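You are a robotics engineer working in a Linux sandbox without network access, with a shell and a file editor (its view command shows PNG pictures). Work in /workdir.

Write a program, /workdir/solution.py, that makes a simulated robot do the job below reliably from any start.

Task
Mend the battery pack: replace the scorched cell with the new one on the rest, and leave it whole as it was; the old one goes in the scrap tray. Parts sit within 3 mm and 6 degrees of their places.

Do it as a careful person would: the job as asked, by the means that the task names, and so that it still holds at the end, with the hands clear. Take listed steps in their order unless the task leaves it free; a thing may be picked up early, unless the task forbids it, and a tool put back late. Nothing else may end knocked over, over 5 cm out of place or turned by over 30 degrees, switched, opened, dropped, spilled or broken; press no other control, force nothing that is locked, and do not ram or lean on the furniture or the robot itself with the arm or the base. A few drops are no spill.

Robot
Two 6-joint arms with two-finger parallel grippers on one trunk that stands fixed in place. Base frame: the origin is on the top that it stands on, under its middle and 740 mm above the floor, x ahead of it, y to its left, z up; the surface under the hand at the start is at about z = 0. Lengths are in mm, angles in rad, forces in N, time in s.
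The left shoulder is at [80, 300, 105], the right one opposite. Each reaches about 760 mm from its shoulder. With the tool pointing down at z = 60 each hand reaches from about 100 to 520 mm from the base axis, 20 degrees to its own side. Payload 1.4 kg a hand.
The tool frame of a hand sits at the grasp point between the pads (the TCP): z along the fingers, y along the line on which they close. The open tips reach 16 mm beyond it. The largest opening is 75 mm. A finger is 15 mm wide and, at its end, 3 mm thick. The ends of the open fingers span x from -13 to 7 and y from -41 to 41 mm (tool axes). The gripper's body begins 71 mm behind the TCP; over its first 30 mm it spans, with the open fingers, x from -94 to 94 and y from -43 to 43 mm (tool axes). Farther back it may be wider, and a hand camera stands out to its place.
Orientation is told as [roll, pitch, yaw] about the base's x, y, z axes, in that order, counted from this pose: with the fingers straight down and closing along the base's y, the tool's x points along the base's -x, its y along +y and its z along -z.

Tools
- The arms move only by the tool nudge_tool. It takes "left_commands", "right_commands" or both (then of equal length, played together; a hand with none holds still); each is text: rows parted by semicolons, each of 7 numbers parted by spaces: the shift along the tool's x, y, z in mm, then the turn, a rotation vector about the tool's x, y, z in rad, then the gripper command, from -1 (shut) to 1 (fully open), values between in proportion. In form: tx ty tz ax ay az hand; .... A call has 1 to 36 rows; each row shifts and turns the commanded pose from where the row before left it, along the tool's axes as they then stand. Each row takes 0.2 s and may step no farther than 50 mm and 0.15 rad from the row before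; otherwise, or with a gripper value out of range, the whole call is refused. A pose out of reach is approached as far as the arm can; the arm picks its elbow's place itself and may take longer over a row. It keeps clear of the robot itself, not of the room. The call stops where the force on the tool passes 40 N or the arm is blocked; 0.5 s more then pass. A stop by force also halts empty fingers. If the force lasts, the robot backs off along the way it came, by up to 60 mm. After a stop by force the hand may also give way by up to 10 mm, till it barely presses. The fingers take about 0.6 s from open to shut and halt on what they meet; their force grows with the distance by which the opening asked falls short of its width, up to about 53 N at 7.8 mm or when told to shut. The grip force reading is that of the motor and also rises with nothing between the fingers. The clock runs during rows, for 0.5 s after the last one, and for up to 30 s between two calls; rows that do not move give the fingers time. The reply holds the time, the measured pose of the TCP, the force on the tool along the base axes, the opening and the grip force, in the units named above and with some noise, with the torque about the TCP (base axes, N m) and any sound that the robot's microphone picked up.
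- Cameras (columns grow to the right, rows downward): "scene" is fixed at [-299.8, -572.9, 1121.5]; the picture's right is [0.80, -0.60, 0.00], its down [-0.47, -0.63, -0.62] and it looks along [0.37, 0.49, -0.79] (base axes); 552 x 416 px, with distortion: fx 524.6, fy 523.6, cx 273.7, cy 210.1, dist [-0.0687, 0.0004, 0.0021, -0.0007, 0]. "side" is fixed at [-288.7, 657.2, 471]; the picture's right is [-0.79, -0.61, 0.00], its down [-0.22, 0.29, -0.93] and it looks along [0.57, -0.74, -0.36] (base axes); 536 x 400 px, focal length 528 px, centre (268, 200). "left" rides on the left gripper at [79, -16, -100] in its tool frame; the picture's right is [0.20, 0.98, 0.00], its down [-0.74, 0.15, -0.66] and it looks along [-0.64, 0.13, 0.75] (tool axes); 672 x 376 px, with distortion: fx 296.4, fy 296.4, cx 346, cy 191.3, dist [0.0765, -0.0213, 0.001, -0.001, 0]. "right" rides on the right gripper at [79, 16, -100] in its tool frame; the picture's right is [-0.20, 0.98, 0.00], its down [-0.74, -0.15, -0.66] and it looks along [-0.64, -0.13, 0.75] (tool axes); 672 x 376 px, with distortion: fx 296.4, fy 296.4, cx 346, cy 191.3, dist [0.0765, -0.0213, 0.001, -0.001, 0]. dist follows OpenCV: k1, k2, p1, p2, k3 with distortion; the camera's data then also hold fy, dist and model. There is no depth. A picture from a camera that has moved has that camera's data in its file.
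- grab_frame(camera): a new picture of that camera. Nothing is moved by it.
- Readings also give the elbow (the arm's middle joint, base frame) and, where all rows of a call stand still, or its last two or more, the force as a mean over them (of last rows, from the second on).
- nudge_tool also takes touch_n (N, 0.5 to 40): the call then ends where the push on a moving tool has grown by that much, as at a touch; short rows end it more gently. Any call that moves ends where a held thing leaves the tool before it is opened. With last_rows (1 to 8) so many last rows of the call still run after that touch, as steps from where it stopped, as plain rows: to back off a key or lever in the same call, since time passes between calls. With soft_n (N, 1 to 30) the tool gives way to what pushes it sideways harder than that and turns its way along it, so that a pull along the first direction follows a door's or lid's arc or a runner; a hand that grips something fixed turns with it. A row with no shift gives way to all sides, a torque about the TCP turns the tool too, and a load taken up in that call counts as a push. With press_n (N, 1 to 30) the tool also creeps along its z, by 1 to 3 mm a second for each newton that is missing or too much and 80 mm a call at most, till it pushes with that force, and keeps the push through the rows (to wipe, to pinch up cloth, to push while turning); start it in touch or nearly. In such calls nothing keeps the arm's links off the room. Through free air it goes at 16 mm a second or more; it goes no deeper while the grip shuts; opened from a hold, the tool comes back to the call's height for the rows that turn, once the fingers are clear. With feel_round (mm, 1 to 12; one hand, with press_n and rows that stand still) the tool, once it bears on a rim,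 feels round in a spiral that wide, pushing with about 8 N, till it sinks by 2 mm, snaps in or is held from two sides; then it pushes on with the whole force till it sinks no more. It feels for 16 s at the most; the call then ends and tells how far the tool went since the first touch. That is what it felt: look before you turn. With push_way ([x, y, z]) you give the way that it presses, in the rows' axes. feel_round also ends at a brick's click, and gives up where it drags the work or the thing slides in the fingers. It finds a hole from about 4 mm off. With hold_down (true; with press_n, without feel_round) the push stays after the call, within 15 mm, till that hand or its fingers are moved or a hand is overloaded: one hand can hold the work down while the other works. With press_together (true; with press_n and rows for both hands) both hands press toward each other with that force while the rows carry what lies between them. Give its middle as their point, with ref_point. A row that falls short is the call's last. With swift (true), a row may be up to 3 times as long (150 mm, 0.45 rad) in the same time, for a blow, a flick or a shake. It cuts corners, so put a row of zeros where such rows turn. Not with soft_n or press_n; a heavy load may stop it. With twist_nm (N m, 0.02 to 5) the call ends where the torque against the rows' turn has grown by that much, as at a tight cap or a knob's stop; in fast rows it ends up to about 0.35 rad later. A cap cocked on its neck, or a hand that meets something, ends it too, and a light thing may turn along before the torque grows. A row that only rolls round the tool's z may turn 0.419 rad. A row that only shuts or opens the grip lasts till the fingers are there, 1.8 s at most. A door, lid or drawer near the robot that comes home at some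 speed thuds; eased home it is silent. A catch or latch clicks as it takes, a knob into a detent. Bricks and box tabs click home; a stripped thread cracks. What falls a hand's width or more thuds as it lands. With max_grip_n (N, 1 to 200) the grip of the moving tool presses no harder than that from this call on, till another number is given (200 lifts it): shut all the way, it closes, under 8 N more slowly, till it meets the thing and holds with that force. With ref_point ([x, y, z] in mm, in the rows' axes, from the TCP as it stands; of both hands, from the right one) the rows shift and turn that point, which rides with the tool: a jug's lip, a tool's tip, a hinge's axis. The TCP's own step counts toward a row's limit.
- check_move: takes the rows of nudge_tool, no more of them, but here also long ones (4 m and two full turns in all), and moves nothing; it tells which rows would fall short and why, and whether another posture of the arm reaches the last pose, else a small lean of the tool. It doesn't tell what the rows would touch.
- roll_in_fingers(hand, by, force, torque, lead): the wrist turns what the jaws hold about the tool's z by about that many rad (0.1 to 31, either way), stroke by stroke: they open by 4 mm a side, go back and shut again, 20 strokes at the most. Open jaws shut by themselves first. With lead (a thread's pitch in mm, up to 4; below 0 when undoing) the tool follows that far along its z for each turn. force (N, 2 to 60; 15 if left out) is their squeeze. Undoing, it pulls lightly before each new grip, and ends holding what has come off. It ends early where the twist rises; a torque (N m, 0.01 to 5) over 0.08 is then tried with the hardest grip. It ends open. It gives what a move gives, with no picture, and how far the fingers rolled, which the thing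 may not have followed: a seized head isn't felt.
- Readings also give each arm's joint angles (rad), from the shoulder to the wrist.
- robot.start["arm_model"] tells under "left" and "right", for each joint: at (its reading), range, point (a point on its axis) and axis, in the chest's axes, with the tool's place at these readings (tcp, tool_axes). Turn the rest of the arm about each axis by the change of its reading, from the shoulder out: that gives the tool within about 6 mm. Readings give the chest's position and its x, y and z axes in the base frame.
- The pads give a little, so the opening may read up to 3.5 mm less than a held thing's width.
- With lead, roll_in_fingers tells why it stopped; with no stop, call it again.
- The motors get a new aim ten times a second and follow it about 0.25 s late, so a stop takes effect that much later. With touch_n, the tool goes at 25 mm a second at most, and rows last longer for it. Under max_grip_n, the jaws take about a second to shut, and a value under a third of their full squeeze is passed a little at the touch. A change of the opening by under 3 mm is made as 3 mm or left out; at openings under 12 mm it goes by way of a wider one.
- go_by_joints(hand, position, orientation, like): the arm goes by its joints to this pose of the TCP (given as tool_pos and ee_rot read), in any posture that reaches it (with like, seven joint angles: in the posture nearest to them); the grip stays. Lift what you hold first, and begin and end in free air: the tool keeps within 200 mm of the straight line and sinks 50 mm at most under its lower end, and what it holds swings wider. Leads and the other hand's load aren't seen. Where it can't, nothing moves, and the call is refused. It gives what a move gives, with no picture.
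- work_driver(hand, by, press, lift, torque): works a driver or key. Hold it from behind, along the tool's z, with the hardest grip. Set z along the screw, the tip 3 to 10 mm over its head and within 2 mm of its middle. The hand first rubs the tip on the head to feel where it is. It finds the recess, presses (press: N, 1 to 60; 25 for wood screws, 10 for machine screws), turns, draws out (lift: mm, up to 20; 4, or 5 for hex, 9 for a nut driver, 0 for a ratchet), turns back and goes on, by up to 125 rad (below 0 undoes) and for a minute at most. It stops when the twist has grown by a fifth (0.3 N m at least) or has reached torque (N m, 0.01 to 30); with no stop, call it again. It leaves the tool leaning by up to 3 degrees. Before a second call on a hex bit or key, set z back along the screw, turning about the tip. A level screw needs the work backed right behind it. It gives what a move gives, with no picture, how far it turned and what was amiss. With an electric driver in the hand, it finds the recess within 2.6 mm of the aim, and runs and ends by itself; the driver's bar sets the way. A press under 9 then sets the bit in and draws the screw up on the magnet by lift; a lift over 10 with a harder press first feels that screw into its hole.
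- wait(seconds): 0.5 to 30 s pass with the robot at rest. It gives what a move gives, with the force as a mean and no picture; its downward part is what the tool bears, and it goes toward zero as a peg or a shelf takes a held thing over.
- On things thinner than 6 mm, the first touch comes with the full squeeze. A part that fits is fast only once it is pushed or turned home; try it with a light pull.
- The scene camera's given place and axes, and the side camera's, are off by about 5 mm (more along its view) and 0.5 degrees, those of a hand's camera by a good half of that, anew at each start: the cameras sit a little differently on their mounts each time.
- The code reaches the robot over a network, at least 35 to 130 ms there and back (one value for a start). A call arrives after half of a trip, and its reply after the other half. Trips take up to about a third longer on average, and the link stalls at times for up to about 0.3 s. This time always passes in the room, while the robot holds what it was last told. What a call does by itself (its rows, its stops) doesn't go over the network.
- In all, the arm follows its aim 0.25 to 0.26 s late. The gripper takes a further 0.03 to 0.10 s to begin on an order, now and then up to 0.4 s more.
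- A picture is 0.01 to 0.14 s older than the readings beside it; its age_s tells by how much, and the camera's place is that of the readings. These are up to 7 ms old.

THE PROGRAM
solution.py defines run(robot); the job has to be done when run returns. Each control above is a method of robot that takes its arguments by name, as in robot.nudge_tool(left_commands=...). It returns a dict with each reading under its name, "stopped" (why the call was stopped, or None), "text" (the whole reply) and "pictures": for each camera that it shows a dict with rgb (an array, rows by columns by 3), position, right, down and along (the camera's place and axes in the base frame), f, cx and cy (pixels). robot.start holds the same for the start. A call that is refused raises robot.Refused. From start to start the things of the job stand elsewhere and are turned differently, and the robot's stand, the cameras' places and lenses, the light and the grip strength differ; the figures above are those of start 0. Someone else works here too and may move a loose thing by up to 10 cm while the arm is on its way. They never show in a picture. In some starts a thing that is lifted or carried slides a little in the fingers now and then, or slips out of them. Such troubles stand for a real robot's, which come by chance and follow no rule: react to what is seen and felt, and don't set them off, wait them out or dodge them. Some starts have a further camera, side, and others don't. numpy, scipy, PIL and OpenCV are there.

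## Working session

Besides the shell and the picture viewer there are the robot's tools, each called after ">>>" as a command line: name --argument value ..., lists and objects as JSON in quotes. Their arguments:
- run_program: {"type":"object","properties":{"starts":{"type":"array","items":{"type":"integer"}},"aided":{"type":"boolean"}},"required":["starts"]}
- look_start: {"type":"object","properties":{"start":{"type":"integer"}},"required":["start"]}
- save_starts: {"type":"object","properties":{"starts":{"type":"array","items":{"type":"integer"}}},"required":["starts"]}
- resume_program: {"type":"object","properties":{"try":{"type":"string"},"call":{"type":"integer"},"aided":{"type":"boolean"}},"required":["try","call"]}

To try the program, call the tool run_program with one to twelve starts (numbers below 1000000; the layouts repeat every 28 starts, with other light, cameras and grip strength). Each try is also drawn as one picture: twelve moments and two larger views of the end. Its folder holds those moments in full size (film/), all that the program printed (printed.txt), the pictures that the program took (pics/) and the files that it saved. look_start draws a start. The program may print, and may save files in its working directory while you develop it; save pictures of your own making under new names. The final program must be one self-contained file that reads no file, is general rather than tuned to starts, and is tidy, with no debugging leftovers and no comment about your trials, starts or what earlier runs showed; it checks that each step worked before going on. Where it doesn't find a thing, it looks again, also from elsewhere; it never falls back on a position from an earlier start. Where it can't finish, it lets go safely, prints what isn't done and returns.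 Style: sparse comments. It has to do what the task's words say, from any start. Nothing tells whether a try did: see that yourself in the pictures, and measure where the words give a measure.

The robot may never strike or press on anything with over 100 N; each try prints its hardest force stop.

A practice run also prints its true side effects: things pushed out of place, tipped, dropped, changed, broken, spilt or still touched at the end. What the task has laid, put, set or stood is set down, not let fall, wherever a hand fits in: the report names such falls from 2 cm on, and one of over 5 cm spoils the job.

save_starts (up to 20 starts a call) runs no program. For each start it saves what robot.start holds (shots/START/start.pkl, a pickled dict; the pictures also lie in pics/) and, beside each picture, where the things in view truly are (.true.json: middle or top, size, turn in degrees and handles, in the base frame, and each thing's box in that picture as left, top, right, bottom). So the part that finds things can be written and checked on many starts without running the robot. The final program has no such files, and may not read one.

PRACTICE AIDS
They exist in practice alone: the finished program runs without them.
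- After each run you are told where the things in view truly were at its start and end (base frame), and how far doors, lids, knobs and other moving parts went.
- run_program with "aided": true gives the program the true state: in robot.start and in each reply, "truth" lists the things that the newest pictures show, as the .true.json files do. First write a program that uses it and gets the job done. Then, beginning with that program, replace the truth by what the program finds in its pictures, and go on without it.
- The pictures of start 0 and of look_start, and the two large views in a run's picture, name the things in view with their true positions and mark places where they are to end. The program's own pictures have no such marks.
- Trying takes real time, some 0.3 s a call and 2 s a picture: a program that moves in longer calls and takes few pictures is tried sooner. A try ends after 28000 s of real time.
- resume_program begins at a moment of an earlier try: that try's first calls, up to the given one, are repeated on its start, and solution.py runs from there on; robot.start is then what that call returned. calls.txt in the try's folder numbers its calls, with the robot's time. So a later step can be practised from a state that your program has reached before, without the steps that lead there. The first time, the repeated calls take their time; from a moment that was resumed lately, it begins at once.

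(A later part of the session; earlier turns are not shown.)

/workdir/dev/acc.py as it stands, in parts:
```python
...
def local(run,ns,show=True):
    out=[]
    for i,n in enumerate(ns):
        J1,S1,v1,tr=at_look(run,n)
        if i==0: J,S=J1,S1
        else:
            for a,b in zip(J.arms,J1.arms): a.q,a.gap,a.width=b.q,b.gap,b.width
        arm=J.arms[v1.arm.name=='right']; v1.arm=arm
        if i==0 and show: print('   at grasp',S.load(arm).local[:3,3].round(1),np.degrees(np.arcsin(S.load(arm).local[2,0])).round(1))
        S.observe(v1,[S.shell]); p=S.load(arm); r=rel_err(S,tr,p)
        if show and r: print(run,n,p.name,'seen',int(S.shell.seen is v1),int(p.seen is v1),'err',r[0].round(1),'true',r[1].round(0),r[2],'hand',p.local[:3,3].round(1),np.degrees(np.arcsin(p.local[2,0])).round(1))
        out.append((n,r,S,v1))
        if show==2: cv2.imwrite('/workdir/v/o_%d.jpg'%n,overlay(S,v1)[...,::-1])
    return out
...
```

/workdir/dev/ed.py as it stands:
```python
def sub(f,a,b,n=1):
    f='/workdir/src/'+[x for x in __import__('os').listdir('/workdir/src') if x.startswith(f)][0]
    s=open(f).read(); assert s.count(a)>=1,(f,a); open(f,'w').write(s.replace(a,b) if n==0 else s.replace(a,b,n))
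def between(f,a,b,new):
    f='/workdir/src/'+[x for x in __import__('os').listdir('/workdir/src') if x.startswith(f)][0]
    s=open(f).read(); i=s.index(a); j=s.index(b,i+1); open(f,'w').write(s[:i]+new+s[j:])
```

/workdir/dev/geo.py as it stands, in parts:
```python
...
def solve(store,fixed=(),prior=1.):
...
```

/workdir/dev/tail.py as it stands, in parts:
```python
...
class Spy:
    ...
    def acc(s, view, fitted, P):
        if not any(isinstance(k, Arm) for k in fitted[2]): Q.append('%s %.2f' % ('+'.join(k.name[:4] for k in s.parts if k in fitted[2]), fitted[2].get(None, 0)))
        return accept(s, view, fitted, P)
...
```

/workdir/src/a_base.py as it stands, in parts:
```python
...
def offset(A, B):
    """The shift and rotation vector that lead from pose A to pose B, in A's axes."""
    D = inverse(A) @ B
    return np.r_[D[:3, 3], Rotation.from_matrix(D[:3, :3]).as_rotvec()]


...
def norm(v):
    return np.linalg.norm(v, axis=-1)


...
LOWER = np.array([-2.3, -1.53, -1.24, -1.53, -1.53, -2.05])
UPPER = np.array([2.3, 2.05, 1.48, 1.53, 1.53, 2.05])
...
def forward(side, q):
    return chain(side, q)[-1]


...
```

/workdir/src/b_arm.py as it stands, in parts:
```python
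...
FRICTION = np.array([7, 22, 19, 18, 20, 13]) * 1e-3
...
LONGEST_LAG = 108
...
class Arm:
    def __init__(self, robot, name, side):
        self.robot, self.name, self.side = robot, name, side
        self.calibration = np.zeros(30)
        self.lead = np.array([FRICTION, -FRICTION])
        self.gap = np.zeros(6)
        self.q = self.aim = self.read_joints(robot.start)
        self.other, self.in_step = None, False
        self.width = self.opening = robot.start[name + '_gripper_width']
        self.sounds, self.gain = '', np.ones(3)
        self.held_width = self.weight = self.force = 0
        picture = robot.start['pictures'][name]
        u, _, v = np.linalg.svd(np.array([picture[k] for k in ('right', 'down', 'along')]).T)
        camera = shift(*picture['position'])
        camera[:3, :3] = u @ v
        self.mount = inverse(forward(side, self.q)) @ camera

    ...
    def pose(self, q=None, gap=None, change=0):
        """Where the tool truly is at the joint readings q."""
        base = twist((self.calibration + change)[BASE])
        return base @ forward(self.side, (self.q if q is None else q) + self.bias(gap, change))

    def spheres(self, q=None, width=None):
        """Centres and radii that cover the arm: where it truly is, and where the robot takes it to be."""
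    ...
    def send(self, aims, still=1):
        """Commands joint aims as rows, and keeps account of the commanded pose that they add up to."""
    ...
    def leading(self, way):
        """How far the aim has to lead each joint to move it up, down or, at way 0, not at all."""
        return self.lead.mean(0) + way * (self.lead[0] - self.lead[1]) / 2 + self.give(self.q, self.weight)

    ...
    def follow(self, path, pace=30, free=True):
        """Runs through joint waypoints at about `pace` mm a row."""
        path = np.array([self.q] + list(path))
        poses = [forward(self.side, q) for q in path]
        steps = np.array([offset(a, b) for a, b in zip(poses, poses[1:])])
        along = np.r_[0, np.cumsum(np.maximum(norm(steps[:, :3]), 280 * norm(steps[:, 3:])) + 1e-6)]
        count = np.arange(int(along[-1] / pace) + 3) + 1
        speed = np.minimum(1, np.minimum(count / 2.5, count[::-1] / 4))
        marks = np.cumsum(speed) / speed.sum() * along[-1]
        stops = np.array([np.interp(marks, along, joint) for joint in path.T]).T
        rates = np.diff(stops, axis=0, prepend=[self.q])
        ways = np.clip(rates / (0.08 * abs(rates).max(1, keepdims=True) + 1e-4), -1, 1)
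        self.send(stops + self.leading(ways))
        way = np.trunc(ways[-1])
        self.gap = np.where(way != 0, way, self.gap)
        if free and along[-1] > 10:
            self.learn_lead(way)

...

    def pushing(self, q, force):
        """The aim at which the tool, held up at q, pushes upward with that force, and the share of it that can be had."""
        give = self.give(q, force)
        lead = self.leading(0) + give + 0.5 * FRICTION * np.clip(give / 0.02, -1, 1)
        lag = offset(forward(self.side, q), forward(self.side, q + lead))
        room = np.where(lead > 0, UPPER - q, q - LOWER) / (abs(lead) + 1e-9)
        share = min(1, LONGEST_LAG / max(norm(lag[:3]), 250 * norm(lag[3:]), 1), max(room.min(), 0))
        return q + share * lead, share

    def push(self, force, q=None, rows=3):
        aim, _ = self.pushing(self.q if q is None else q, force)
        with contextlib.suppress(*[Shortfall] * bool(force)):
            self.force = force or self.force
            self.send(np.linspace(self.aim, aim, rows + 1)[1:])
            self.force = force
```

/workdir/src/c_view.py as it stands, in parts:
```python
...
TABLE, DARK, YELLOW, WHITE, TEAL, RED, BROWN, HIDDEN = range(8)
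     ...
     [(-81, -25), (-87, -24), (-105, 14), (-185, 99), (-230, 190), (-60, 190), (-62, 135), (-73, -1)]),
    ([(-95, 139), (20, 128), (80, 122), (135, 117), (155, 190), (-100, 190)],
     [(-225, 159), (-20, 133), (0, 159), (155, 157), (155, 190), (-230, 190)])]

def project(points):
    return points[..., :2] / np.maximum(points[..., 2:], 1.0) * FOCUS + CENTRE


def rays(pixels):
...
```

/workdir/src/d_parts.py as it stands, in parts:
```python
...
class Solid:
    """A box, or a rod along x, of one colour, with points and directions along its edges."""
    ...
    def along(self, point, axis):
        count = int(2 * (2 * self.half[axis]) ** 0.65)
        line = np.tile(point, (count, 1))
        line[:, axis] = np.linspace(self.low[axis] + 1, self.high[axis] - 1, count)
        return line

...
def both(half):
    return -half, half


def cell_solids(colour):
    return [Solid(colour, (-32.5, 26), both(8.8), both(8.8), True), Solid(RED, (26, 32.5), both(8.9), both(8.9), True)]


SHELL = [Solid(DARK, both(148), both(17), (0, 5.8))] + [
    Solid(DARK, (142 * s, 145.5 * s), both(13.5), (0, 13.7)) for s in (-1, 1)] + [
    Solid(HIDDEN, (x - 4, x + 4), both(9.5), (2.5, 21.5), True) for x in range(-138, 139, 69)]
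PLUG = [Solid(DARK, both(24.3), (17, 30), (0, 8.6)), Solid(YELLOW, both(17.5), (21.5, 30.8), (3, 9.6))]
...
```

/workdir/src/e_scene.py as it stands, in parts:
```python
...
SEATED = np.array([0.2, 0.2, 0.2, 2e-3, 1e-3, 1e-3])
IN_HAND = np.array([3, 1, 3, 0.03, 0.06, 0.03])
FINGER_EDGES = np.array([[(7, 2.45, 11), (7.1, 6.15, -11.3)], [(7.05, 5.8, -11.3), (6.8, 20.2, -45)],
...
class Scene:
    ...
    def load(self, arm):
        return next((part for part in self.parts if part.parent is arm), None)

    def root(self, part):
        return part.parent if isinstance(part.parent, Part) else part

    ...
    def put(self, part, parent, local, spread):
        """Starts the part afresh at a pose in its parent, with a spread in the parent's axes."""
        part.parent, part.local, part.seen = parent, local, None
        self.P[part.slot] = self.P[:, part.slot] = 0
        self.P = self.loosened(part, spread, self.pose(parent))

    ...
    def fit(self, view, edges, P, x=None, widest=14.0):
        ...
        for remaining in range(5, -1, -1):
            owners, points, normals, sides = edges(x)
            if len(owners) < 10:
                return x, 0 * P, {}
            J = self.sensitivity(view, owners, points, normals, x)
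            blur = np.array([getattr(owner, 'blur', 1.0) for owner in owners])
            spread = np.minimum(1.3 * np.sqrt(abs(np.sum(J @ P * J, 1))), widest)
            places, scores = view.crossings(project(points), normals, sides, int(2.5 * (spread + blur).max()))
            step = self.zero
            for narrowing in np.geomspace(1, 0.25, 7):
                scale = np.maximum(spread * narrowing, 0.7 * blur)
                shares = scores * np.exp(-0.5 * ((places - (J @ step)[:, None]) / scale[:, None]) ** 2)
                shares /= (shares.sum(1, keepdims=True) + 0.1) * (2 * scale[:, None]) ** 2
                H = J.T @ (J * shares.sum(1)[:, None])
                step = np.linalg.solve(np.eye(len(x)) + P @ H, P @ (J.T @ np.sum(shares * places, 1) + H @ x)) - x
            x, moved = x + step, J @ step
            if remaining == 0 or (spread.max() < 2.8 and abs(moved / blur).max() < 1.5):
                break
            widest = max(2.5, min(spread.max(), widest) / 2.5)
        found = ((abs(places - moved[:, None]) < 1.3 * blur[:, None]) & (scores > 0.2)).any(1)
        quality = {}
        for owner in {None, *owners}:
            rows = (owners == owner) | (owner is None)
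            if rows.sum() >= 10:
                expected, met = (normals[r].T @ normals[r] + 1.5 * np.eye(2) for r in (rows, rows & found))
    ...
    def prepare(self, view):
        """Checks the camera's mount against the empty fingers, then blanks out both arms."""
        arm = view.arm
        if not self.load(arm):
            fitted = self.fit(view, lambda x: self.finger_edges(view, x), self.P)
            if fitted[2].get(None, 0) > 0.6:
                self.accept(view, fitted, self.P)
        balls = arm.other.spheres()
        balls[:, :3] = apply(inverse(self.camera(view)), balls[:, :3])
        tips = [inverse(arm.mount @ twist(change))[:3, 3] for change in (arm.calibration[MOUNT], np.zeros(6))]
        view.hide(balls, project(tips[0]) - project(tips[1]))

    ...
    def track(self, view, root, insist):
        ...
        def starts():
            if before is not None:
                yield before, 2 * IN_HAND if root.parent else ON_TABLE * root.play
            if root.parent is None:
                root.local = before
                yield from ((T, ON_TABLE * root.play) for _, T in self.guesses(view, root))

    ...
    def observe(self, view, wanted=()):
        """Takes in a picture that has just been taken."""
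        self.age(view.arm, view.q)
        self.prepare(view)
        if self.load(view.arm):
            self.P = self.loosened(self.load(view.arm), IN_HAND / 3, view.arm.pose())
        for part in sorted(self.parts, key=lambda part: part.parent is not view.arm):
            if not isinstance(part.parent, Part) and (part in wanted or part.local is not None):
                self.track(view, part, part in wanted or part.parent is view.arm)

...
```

```bash
cd /workdir && python3 - <<'E'
exec(open('/workdir/dev/ed.py').read())
s=open('src/b_arm.py').read()
s=s[:s.index('    def pushing(')]+'''    def pushing(self, q, force):
        """The aim at which the tool, held up at q, pushes upward with that force, and the share that can be had."""
        give = self.give(q, force)
        lead = self.leading(0) + give + 0.5 * FRICTION * np.clip(give / 0.02, -1, 1)
        lag = offset(forward(self.side, q), forward(self.side, q + lead))
        room = (np.where(lead > 0, UPPER - q, q - LOWER).clip(0) + 0.03) / (abs(lead) + 1e-9)
        share = min(1, LONGEST_LAG / max(norm(lag[:3]), 250 * norm(lag[3:]), 1), room.min())
        return q + share * lead, share

    def push(self, force, q=None, rows=3):
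        """Pushes as hard as asked, or else as hard as the robot allows."""
        aim, self.force = self.pushing(self.q if q is None else q, force)[0], force
        with contextlib.suppress(Shortfall):
            self.send(np.linspace(self.aim, aim, rows + 1)[1:])

    def ease_off(self):
        if self.force:
            self.send(np.linspace(self.aim, self.q + self.leading(0), 4)[1:])
            self.force = 0

'''
open('src/b_arm.py','w').write(s)
sub('b',"        self.send(stops + self.leading(ways))\n","        self.force = 0\n        self.send(stops + self.leading(ways))\n")

# pictures
between('c',"    ([(-95, 139), (20, 128)","\n\n\ndef project","""    ([(-95, 135), (-20, 128), (20, 124), (135, 113), (160, 190), (-100, 190)],
     [(-225, 155), (-20, 130), (20, 126), (150, 120), (160, 190), (-230, 190)])]""")
between('d','def cell_solids','SHELL =','''def cell_solids(colour):
    """The wrap, the red positive end, and the bare negative end, which looks like the table."""
    return [Solid(shade, xs, both(radius), both(radius), True)
            for shade, xs, radius in ((colour, (-32.4, 26), 8.8), (RED, (26, 32.5), 8.9), (TABLE, (-32.5, -31), 8.1))]


''')
sub('e',"IN_HAND = np.array([3, 1, 3, 0.03, 0.06, 0.03])","IN_HAND = np.array([0.6, 0.4, 0.6, 0.008, 0.014, 0.008])\nSLID = np.array([3, 1, 6, 0.03, 0.12, 0.05])\nSWELLING = 0.4")
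between('e',"            step = self.zero\n","            if remaining == 0",'''            # The border between two colours may show a little to one side, alike all along.
            pairs = np.sort(sides) @ [8, 1]
            signs = (pairs[:, None] == np.unique(pairs)) * np.sign(np.diff(sides))
            step, moved = self.zero, 0 * blur
            for narrowing in np.geomspace(1, 0.25, 7):
                scale = np.maximum(spread * narrowing, 0.7 * blur)[:, None]
                shares = scores * np.exp(-0.5 * ((places - moved[:, None]) / scale) ** 2)
                shares /= (shares.sum(1, keepdims=True) + 0.1) * (2 * scale) ** 2
                weights, pulls = shares.sum(1), np.sum(shares * places, 1)
                shared = signs / (weights @ abs(signs) + SWELLING ** -2)
                K = J.T - (J.T * weights) @ signs @ shared.T
                H = K * weights @ J
                step = np.linalg.solve(np.eye(len(x)) + P @ H, P @ (K @ pulls + H @ x)) - x
                moved = J @ step + shared @ ((pulls - weights * (J @ step)) @ signs)
            x = x + step
''')
sub('e',"balls = arm.other.spheres()","balls = arm.other.spheres()[0]")
sub('e',"yield before, 2 * IN_HAND if root.parent","yield before, SLID if root.parent")
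sub('e',"IN_HAND / 3, view.arm.pose()","IN_HAND / 4, view.arm.pose()")
# replay with the new spread at the grasp
s=open('dev/acc.py').read()
s=s.replace("        if i==0 and show:","        if i==0: p=S.load(arm); S.put(p,arm,p.local,IN_HAND)\n        if i==0 and show:")
open('dev/acc.py','w').write(s)
E
python3 dev/acc.py 029_start1 030_start2 2>&1 | cut -c4-130
```

```text
at grasp [-1.4  0.  11.2] -8.3
_start1 182 new cell seen 1 1 err [-0.6 -0.7  0.9] true [36.  0. 59.] 7 hand [-1.6  0.3 11.1] -8.2
_start1 184 new cell seen 1 1 err [-1.3 -0.7  0.9] true [26. -5. 29.] 9 hand [-1.6  0.4 11.2] -8.3
_start1 198 new cell seen 1 1 err [-0.1 -0.4 -0.9] true [34.  0. 12.] 6 hand [-1.6  0.5 11.2] -8.2
at grasp [-2.5  0.  14.5] -7.6
_start1 214 lid seen 1 1 err [ 0.5  0.1 -0.2] true [ 0. 48. 50.] 0 hand [-2.1 -0.4 15.1] -7.3
_start1 230 lid seen 1 1 err [1.7 0.  0.6] true [-1. -0. 18.] 0 hand [-2.3 -0.4 15.4] -7.2
_start1 233 lid seen 1 1 err [ 0.7  0.2 -0.7] true [-2. 45. 51.] 1 hand [-2.4 -0.4 15.6] -7.3
_start1 242 lid seen 1 1 err [ 0.2 -0.3  0.2] true [ 0. -0. 15.] 1 hand [-2.5 -0.5 15.6] -7.2
at grasp [-2.2  0.   9.6] 16.2
_start1 256 clip seen 1 1 err [-0.8  1.1 -0.6] true [-105.   -3.   60.] 1 hand [-2.2  0.4  9.7] 16.2
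_start1 263 clip seen 1 1 err [-0.7  1.1 -0.3] true [-102.   -1.   24.] 0 hand [-2.   0.4  9.9] 16.3
at grasp [-1.7 -0.   8.3] -0.2
_start1 283 clip seen 1 1 err [ 0.1 -0.5 -0.9] true [103.  -3.  59.] 0 hand [-2.4 -0.7  8.3] 0.6
_start1 288 clip seen 1 1 err [ 0.5  0.4 -0.3] true [104.  -0.  22.] 1 hand [-2.4 -0.7  8.4] 0.8
_start1 291 clip seen 1 1 err [ 0.3 -0.8 -1. ] true [103.   2.  60.] 1 hand [-2.7 -0.8  8.6] 0.7
_start1 296 clip seen 1 1 err [-0.1 -0.2 -1.5] true [105.   1.  27.] 1 hand [-2.7 -0.8  8.7] 0.6
at grasp [-1.8  0.  11.7] -0.0
_start2 188 new cell seen 1 1 err [ 0.5 -0.4 -1.6] true [34.  1. 61.] 2 hand [-2.1  0.5 11.2] -0.3
_start2 190 new cell seen 1 1 err [ 1.1 -0.3 -1.7] true [22. -5. 32.] 5 hand [-2.1  0.6 11.2] -0.5
_start2 204 new cell seen 1 0 err [ 1.   0.3 -3.2] true [30.  1. 20.] 16 hand [-2.1  0.6 11.2] -0.5
at grasp [-1.1  0.  15.3] 0.6
_start2 217 lid seen 1 1 err [-0.5  0.7  0.4] true [ 0. 45. 51.] 0 hand [-1.5  0.3 14.9] 0.5
_start2 228 lid seen 1 1 err [ 0.3 -0.4  0.2] true [-0. -0. 20.] 1 hand [-1.6  0.4 15. ] 0.4
_start2 231 lid seen 1 1 err [-0.6  0.   0.7] true [ 3. 45. 50.] 2 hand [-1.6  0.3 15. ] 0.4
_start2 240 lid seen 1 1 err [-0.3 -0.9  0.1] true [-0.  1. 16.] 2 hand [-1.6  0.4 15. ] 0.3
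at grasp [-0.9  0.   8.8] 16.2
_start2 253 clip seen 1 1 err [ 0.6 -1.   0.1] true [-105.    2.   62.] 0 hand [-1.4  0.4  8.4] 15.8
_start2 265 clip seen 1 1 err [ 0.1 -1.1 -0.1] true [-104.    1.   23.] 1 hand [-1.5  0.4  8.5] 15.5
at grasp [-1.6 -0.   7.8] 0.0
_start2 283 clip seen 1 1 err [ 0.5  0.1 -0.8] true [105.  -1.  61.] 0 hand [-1.7 -0.4  8. ] 0.4
_start2 289 clip seen 1 1 err [ 0.4  0.9 -0.7] true [105.  -1.  25.] 1 hand [-1.8 -0.4  8.1] 0.6
_start2 291 clip seen 1 1 err [-0.2  0.2 -0.9] true [105.  -0.  56.] 2 hand [-2.2 -0.7  8.5] 1.0
_start2 294 clip seen 1 1 err [-0.4  0.1 -1.7] true [106.  -0.  60.] 2 hand [-2.3 -0.7  8.7] 1.0
_start2 299 clip seen 1 1 err [-0.4  0.7 -1.4] true [105.  -0.  27.] 2 hand [-2.3 -0.7  8.8] 0.8
_start2 301 clip seen 1 1 err [ 0.3  1.3 -1. ] true [104.  -1.  60.] 2 hand [-2.5 -0.7  8.9] 0.9
_start2 303 clip seen 1 1 err [-0.1  0.8 -1.6] true [104.  -1.  62.] 2 hand [-2.5 -0.7  9. ] 0.8
_start2 308 clip seen 1 1 err [ 0.1  1.7 -2. ] true [105.  -1.  27.] 2 hand [-2.5 -0.7  9. ] 0.8
_start2 310 clip seen 1 1 err [ 0.   1.2 -1.6] true [104.  -0.  62.] 2 hand [-2.6 -0.7  9.1] 0.7
_start2 312 clip seen 1 1 err [-1.2  1.  -2.4] true [109.  -3.  38.] 3 hand [-2.6 -0.7  9.1] 0.6
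_start2 315 clip seen 1 1 err [-0.4  0.9 -1.4] true [105.   1.  63.] 2 hand [-2.6 -0.6  9.1] 0.8
_start2 323 clip seen 1 1 err [-0.3  1.6 -1.1] true [107.  -1.  24.] 2 hand [-2.7 -0.6  9.1] 0.8
```

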